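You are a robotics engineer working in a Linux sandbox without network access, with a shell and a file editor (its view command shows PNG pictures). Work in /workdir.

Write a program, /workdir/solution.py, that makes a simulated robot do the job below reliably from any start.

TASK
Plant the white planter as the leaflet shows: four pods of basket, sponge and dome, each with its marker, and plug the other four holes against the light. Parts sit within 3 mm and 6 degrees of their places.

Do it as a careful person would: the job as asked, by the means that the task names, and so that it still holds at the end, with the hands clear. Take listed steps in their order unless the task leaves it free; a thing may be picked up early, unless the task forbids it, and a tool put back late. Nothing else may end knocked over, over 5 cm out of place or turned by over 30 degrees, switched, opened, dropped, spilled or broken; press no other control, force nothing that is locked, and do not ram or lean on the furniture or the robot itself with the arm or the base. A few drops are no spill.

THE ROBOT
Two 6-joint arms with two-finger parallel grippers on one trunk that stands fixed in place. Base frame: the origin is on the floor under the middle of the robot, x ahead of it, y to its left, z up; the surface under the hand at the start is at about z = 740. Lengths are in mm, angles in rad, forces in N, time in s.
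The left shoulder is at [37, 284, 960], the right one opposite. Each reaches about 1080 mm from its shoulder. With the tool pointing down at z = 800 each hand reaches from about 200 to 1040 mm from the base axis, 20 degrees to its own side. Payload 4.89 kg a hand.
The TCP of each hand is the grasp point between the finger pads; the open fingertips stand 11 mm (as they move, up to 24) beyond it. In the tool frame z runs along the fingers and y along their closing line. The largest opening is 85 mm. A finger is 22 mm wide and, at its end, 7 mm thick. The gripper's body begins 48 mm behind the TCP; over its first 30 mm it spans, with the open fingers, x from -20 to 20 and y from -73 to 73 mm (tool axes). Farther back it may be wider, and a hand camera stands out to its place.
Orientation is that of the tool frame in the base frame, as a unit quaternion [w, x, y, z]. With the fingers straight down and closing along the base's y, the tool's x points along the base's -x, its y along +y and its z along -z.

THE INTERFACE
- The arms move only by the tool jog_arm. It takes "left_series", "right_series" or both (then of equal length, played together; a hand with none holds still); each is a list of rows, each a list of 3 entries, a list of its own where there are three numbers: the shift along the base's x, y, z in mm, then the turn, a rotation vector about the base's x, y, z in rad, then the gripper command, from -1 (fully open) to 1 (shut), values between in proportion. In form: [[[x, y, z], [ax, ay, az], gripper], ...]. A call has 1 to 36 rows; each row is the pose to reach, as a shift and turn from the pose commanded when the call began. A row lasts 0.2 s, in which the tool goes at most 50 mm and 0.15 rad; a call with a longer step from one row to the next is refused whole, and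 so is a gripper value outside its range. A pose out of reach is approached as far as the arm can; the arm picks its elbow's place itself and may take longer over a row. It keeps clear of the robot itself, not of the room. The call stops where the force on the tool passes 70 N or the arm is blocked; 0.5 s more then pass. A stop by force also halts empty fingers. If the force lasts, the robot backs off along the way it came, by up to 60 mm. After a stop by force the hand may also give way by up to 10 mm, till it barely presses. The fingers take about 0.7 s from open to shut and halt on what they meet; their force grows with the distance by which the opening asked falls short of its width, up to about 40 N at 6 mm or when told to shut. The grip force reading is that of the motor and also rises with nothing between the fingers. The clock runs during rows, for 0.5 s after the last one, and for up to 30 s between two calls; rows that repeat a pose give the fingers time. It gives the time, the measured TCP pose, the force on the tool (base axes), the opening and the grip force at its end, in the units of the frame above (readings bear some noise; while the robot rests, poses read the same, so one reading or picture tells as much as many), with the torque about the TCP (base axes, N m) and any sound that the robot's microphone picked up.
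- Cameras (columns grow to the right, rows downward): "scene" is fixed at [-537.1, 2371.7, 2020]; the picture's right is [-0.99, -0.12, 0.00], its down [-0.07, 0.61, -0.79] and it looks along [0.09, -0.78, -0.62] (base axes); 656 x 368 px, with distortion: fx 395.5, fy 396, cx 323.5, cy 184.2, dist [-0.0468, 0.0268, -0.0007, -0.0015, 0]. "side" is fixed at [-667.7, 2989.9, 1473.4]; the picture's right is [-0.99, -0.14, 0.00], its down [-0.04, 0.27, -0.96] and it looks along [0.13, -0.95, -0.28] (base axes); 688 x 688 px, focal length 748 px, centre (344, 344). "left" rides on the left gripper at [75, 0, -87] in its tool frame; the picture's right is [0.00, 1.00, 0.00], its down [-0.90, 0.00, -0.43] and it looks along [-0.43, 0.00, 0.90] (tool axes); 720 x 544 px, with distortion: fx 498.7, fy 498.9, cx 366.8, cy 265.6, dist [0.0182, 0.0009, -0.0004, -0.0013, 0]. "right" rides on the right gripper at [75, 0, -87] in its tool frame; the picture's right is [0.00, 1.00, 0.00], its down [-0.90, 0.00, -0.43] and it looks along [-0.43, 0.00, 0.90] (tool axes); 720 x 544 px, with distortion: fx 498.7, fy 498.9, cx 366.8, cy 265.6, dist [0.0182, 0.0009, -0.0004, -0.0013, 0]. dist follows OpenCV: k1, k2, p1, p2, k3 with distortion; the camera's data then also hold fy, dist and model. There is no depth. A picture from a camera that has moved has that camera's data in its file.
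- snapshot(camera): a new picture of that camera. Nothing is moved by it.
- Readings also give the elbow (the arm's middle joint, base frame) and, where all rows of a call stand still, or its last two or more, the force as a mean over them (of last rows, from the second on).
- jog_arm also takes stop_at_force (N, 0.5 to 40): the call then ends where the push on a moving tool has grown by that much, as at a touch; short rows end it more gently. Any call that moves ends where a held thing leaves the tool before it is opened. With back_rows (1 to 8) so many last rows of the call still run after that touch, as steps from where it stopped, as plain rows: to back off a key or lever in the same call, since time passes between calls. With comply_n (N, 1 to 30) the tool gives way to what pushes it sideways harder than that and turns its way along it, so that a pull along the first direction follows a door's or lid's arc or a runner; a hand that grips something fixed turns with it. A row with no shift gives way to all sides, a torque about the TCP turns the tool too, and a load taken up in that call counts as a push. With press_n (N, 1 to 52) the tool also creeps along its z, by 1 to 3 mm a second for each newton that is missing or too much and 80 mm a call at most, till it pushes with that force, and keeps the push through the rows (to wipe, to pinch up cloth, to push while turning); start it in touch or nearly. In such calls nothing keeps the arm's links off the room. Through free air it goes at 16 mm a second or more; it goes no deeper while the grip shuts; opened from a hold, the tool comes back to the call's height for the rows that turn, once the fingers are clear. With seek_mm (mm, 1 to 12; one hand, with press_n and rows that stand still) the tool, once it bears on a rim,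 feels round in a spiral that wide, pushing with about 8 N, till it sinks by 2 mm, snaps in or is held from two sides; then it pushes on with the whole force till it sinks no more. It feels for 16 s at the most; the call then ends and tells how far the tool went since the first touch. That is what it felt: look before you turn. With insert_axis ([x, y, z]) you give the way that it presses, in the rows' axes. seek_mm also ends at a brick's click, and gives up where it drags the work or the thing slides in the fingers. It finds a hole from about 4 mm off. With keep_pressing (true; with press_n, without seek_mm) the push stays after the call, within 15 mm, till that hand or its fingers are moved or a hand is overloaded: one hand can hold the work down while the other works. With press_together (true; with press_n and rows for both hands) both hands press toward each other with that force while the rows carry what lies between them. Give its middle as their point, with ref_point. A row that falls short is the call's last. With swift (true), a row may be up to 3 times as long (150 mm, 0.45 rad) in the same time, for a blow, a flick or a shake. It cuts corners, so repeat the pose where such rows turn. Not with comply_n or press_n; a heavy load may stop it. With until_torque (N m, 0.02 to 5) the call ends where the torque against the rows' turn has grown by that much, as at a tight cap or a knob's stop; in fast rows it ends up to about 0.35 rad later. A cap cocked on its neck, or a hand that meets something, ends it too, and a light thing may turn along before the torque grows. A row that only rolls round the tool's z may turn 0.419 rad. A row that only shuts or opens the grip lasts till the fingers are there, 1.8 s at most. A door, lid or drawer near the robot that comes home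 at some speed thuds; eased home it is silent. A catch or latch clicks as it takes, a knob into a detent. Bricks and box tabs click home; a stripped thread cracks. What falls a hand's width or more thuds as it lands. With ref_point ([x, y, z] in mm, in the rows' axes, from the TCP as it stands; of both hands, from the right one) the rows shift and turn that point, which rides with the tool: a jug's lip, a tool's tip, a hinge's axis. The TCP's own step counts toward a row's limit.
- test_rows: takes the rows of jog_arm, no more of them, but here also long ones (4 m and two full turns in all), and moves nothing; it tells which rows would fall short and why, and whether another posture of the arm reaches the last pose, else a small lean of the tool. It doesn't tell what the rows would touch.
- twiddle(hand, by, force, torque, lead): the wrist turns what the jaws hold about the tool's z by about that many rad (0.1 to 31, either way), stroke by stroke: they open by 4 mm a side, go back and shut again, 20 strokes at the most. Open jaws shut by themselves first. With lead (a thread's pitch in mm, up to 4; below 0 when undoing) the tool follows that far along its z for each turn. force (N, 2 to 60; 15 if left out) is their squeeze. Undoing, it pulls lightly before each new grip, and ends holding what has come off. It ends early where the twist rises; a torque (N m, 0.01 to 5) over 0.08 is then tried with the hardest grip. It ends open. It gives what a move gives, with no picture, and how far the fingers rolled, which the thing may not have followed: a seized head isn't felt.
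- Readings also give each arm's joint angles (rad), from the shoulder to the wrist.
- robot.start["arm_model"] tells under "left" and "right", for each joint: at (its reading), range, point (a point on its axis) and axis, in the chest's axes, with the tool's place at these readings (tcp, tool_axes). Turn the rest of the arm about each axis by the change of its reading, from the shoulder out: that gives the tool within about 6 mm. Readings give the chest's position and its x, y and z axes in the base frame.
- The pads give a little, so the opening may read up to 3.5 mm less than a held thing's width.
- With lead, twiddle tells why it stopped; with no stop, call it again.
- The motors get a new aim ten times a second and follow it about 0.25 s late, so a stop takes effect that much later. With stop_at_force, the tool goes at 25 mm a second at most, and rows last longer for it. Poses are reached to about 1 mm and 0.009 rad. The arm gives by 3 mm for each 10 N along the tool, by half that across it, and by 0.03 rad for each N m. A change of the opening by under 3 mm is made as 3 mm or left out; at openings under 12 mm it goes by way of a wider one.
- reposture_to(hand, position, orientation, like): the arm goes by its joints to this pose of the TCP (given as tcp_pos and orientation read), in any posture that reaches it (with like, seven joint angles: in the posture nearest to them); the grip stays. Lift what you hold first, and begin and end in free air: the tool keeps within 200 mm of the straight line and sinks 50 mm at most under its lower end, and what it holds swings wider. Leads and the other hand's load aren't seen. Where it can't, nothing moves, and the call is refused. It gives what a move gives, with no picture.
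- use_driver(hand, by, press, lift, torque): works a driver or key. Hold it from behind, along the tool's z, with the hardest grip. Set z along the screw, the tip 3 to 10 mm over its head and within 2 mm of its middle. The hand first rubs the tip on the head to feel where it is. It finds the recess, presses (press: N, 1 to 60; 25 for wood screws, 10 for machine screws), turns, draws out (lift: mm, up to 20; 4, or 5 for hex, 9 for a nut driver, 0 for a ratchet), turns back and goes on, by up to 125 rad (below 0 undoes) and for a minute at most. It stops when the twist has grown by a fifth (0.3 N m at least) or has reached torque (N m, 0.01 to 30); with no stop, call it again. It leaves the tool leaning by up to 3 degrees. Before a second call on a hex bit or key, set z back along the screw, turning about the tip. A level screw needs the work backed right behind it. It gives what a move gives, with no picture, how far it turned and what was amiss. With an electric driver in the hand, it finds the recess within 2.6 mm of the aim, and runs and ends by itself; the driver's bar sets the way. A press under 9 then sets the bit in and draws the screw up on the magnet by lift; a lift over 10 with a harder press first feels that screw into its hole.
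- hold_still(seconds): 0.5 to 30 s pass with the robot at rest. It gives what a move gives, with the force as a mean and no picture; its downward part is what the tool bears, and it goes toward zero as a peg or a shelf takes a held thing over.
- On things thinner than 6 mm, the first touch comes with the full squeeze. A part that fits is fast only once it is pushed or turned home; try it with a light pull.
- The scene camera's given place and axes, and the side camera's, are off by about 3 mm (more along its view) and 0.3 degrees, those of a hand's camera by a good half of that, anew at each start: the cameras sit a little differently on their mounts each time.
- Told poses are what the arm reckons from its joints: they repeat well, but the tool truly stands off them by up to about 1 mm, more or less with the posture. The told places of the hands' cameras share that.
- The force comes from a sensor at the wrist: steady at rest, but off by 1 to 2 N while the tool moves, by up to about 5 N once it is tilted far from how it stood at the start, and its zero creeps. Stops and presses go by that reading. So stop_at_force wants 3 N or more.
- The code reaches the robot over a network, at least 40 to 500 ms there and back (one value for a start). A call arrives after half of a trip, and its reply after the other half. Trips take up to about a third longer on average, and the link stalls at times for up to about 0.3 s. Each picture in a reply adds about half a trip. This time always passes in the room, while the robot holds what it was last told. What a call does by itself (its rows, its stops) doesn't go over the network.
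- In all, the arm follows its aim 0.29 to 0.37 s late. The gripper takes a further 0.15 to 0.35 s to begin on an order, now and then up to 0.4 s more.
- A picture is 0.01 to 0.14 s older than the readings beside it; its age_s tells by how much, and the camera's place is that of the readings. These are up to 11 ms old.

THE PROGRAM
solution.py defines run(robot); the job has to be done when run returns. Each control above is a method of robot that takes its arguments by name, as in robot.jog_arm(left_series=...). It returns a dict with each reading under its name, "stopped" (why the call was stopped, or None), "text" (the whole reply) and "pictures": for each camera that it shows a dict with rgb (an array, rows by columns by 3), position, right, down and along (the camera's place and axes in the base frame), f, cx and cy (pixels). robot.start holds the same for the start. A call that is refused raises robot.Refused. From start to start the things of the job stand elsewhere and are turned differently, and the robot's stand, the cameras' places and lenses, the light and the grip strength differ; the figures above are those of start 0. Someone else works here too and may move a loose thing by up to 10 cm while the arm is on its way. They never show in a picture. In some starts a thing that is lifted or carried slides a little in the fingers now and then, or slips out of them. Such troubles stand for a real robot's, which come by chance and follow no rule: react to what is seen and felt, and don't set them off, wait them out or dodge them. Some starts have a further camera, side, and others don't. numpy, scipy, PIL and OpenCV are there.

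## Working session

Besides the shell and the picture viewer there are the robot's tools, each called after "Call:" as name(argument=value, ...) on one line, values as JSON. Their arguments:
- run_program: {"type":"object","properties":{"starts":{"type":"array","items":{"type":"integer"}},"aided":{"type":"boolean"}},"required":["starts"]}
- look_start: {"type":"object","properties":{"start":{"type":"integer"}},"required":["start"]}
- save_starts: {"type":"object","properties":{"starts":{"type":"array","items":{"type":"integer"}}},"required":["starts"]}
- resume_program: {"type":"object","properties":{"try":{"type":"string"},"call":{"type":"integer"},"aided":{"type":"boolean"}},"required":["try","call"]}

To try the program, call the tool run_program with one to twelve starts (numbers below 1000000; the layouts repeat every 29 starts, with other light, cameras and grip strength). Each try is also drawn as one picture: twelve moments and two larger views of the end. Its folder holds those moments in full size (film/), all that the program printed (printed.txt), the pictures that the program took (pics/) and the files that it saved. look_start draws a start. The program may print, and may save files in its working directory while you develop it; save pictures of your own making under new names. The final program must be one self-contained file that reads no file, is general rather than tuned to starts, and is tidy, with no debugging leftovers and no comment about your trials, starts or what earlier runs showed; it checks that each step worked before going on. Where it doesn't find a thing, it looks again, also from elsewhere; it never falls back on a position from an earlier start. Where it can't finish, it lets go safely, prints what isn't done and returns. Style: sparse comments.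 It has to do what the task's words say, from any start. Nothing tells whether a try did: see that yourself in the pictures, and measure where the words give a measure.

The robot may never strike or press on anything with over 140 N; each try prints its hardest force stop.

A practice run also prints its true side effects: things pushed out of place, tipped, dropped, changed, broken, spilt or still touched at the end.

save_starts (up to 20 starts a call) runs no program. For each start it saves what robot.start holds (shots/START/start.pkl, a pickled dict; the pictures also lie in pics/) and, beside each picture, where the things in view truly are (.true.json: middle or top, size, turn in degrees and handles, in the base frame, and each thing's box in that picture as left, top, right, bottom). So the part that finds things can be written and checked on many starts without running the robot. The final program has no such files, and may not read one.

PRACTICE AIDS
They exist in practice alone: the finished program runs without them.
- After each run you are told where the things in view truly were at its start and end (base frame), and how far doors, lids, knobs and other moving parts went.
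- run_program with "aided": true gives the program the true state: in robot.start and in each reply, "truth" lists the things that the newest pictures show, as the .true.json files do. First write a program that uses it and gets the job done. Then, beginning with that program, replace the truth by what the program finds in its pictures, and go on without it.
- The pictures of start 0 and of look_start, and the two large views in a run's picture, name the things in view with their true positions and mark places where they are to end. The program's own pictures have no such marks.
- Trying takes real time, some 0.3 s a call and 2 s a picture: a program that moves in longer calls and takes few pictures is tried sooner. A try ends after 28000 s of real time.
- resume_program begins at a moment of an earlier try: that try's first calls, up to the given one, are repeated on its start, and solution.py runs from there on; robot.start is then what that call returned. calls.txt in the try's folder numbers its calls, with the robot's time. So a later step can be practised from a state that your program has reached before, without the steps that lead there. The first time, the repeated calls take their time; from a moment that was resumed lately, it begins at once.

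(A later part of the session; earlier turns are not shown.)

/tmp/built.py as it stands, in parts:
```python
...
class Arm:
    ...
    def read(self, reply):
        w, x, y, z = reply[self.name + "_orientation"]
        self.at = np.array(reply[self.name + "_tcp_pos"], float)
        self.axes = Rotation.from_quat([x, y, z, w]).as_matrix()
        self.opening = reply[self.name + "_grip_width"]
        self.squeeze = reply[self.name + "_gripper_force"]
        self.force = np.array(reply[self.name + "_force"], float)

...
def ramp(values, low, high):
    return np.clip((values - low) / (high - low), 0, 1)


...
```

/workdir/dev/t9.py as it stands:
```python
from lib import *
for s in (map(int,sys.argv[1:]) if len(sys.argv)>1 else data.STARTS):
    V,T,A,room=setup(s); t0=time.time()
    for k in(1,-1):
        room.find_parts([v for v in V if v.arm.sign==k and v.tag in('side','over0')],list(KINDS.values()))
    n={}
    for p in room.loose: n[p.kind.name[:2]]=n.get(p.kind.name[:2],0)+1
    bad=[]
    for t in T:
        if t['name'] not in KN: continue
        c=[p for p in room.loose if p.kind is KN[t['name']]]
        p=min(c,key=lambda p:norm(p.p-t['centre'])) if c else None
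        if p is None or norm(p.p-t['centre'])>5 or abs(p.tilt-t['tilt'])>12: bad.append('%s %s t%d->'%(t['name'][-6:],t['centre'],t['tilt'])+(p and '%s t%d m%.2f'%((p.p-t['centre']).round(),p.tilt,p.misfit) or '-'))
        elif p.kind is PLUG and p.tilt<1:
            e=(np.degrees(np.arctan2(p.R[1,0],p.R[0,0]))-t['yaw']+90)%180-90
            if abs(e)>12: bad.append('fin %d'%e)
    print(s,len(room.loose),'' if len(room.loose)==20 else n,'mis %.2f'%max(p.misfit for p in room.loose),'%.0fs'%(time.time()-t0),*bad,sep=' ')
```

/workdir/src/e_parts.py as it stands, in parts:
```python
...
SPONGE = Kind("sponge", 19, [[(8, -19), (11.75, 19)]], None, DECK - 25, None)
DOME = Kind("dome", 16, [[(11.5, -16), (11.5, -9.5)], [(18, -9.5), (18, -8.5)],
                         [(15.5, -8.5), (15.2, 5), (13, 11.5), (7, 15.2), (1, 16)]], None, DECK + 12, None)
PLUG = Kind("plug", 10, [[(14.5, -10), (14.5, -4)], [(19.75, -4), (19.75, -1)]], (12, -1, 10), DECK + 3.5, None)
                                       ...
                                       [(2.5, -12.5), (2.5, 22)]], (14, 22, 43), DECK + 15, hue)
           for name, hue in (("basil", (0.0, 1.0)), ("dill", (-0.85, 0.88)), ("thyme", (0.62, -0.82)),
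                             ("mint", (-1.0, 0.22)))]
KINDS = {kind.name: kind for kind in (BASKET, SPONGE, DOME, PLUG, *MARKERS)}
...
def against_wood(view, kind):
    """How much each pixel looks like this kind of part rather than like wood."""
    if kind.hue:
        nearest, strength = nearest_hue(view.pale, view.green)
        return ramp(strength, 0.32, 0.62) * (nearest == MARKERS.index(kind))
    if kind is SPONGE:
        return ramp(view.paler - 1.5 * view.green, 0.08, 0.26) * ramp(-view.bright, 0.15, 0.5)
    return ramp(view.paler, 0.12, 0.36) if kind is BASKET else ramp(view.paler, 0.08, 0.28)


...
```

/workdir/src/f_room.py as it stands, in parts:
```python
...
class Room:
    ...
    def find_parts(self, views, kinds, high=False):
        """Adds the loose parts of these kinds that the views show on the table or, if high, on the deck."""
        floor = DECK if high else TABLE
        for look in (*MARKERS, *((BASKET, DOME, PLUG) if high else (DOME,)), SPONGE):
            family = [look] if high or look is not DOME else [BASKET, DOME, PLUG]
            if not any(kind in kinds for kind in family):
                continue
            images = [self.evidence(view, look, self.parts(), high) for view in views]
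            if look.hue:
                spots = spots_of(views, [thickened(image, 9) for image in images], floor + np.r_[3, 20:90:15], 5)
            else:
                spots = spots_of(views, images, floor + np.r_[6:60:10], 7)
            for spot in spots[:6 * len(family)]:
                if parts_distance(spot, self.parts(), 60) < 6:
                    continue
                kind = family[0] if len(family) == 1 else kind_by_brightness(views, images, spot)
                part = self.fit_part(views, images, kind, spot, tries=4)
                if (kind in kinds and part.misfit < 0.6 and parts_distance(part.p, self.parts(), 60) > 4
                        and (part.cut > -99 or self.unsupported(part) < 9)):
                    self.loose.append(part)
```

View /workdir/pics/m.png

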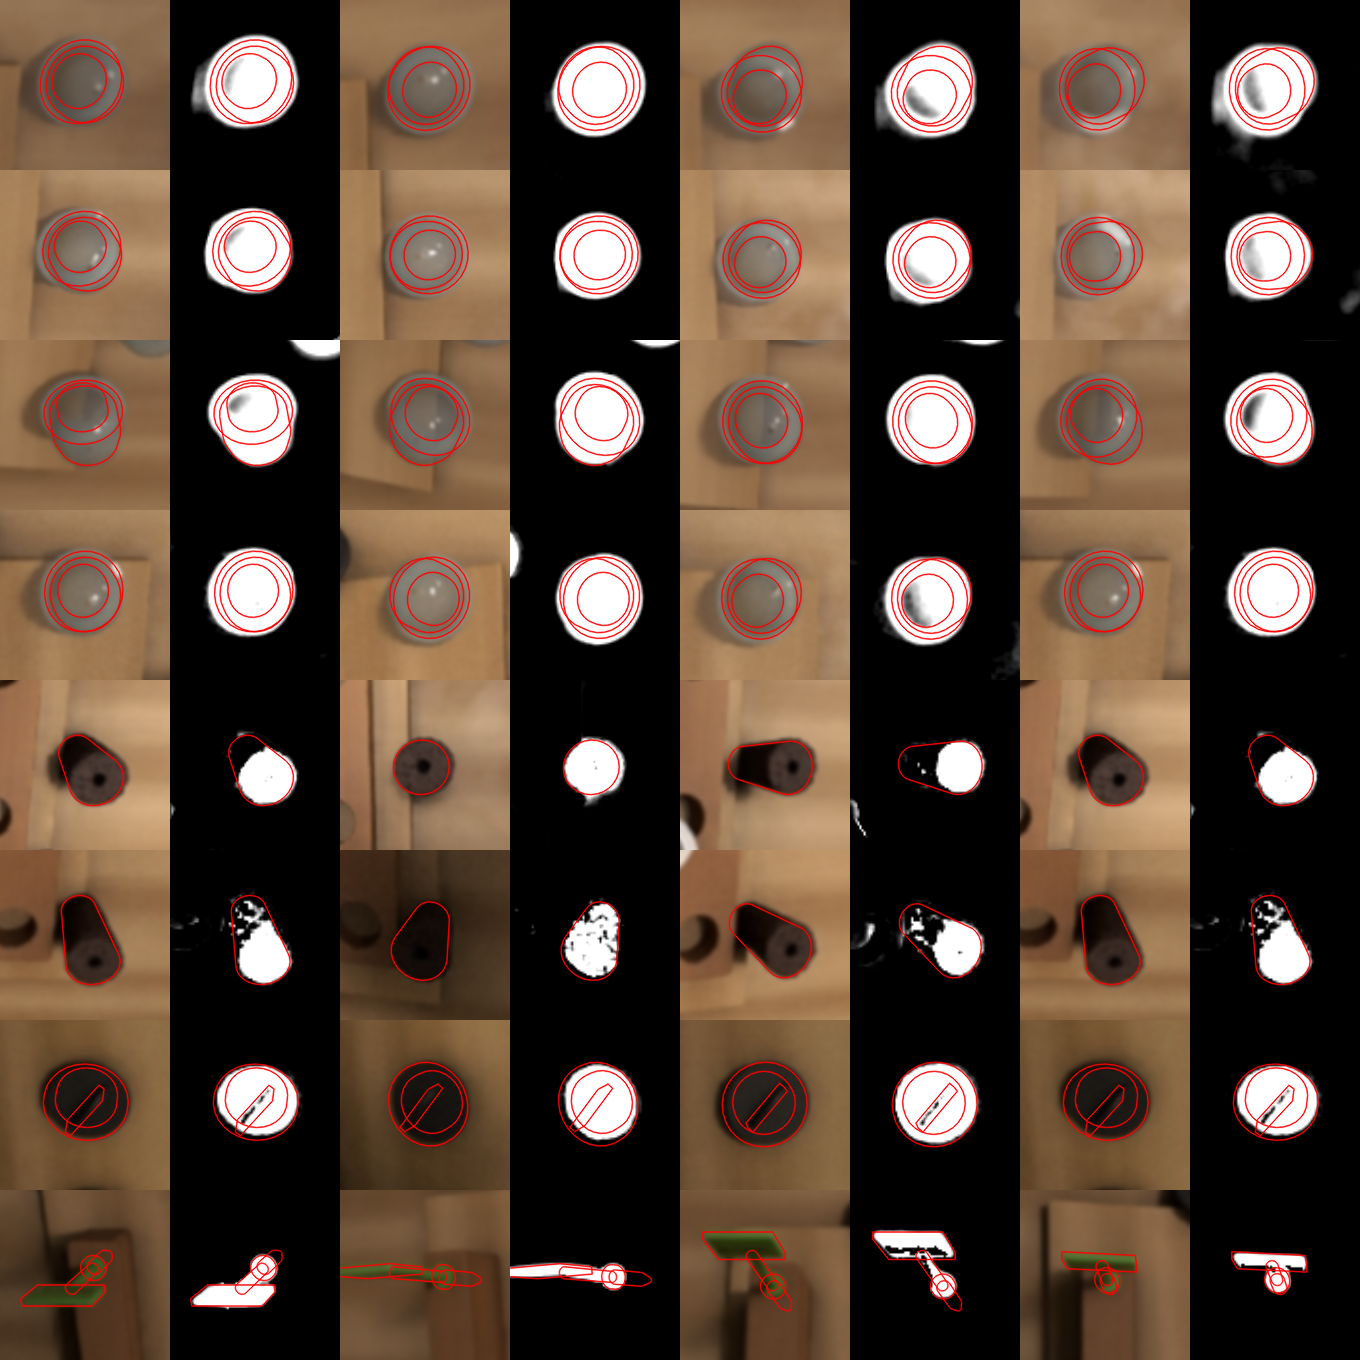

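```bash
cd /workdir && python - <<'EOF'
p='src/e_parts.py'; s=open(p).read()
s=s.replace('''[[(11.5, -16), (11.5, -9.5)], [(18, -9.5), (18, -8.5)],
                         [(15.5, -8.5), (15.2, 5), (13, 11.5), (7, 15.2), (1, 16)]]''','''[[(12.3, -16), (12.3, -9.7)], [(19.5, -9.7), (19.5, -8.5)],
                         [(16.5, -8.5), (16.2, 5), (14, 11.5), (7.5, 15.2), (1, 16)]]''')
s=s.replace('''(("basil", (0.0, 1.0)), ("dill", (-0.85, 0.88)), ("thyme", (0.62, -0.82)),
                             ("mint", (-1.0, 0.22)))''','''(("basil", (-0.28, 0.95)), ("dill", (-1.0, 0.76)), ("thyme", (0.62, -0.82)),
                             ("mint", (-1.25, 0.19)))''')
s=s.replace('''        return ramp(view.paler - 1.5 * view.green, 0.08, 0.26) * ramp(-view.bright, 0.15, 0.5)
''','''        peat = ramp(view.paler - 1.5 * view.green, 0.08, 0.26) * ramp(-view.bright, 0.15, 0.5)
        return np.maximum(peat, ramp(-view.bright, 1.2, 1.7) * ramp(view.green, 0.12, 0.04))
''')
s=s.replace("ramp(view.paler, 0.08, 0.28)","ramp(view.paler, 0.1, 0.3)")
open(p,'w').write(s)
p='src/f_room.py'; s=open(p).read()
s=s.replace('''                    self.loose.append(part)
''','''                    self.loose.append(part)
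        for kind in kinds:
            for surplus in sorted(self.loose_of(kind), key=lambda part: part.misfit)[self.left_of(kind):]:
                self.loose.remove(surplus)

    def loose_of(self, kind):
        return [part for part in self.loose if part.kind is kind]

    def left_of(self, kind):
        """How many parts of this kind are not yet in place."""
        return (1 if kind.hue else 4) - sum(name == kind.name for name, _ in self.set)
''')
open(p,'w').write(s)
EOF
cd dev; (python t9.py $(seq 100 113) > /tmp/a.txt 2>&1 &  python t9.py 114 115 116 $(seq 118 128) > /tmp/b.txt 2>&1; wait); cat /tmp/a.txt /tmp/b.txt
```

```text
100 20  mis 0.34 22s basket [305.0, 233.0, 752.0] t84->[ 0.  2. 13.] t52 m0.28
101 20  mis 0.28 25s
102 20  mis 0.33 22s e plug [695.0, -317.0, 759.0] t0->[ 0.  1. -1.] t13 m0.10
103 20  mis 0.29 17s
104 20  mis 0.29 20s d dome [614.0, -144.0, 756.0] t180->[ 2. -0.  6.] t40 m0.11
105 20  mis 0.34 18s d dome [640.0, -189.0, 759.0] t27->[ 1. -2. -3.] t148 m0.14
106 20  mis 0.33 23s
107 20  mis 0.34 20s
108 20  mis 0.27 20s d dome [685.0, -188.0, 759.0] t25->[-1. -2. -5.] t164 m0.11
109 20  mis 0.35 20s
110 20  mis 0.32 20s e plug [497.0, -295.0, 755.0] t24->[ 3. -1. -6.] t145 m0.09 e plug [767.0, -317.0, 759.0] t0->[ 2. -1. -2.] t12 m0.10
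111 20  mis 0.31 23s
112 20  mis 0.36 27s
113 20  mis 0.33 21s
114 20  mis 0.31 16s d dome [622.0, -290.0, 760.0] t37->[ 2. -7. -2.] t133 m0.11
115 20  mis 0.31 23s
116 20  mis 0.33 18s e plug [695.0, -317.0, 759.0] t0->[ 1.  1. -1.] t12 m0.09 e plug [767.0, -317.0, 759.0] t0->[ 1.  1. -1.] t12 m0.10
118 20  mis 0.36 24s
119 20  mis 0.27 21s d dome [568.0, -119.0, 757.0] t110->[4. 7. 3.] t43 m0.09 e plug [673.0, -317.0, 759.0] t0->[ 2. -1.  0.] t12 m0.09
120 20  mis 0.31 24s d dome [604.0, -189.0, 759.0] t26->[ 0. -1.  0.] t134 m0.06
121 20  mis 0.30 23s d dome [528.0, -192.0, 760.0] t37->[ 2. -4. -3.] t140 m0.11 e plug [695.0, -317.0, 759.0] t0->[-0. -1. -1.] t12 m0.09
122 20  mis 0.30 24s d dome [671.0, -210.0, 765.0] t0->[-5.  6.  0.] t95 m0.11
123 20  mis 0.31 22s
124 19 {'ba': 5, 'do': 3, 'sp': 4, 'di': 1, 'th': 1, 'mi': 1, 'pl': 4} mis 0.38 22s d dome [553.0, -181.0, 757.0] t110->[ 61. -75.   8.] t0 m0.09
125 20  mis 0.29 27s basket [368.0, 167.0, 752.0] t84->[-2. -0.  4.] t71 m0.18 d dome [604.0, -241.0, 760.0] t38->[-5. -3. -2.] t154 m0.11
126 20  mis 0.33 26s e plug [356.0, -342.0, 759.0] t0->[-1. -1.  1.] t12 m0.09 e plug [602.0, -370.0, 759.0] t0->[ 0.  0. -0.] t13 m0.10
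127 20  mis 0.32 26s
128 20  mis 0.30 26s
```

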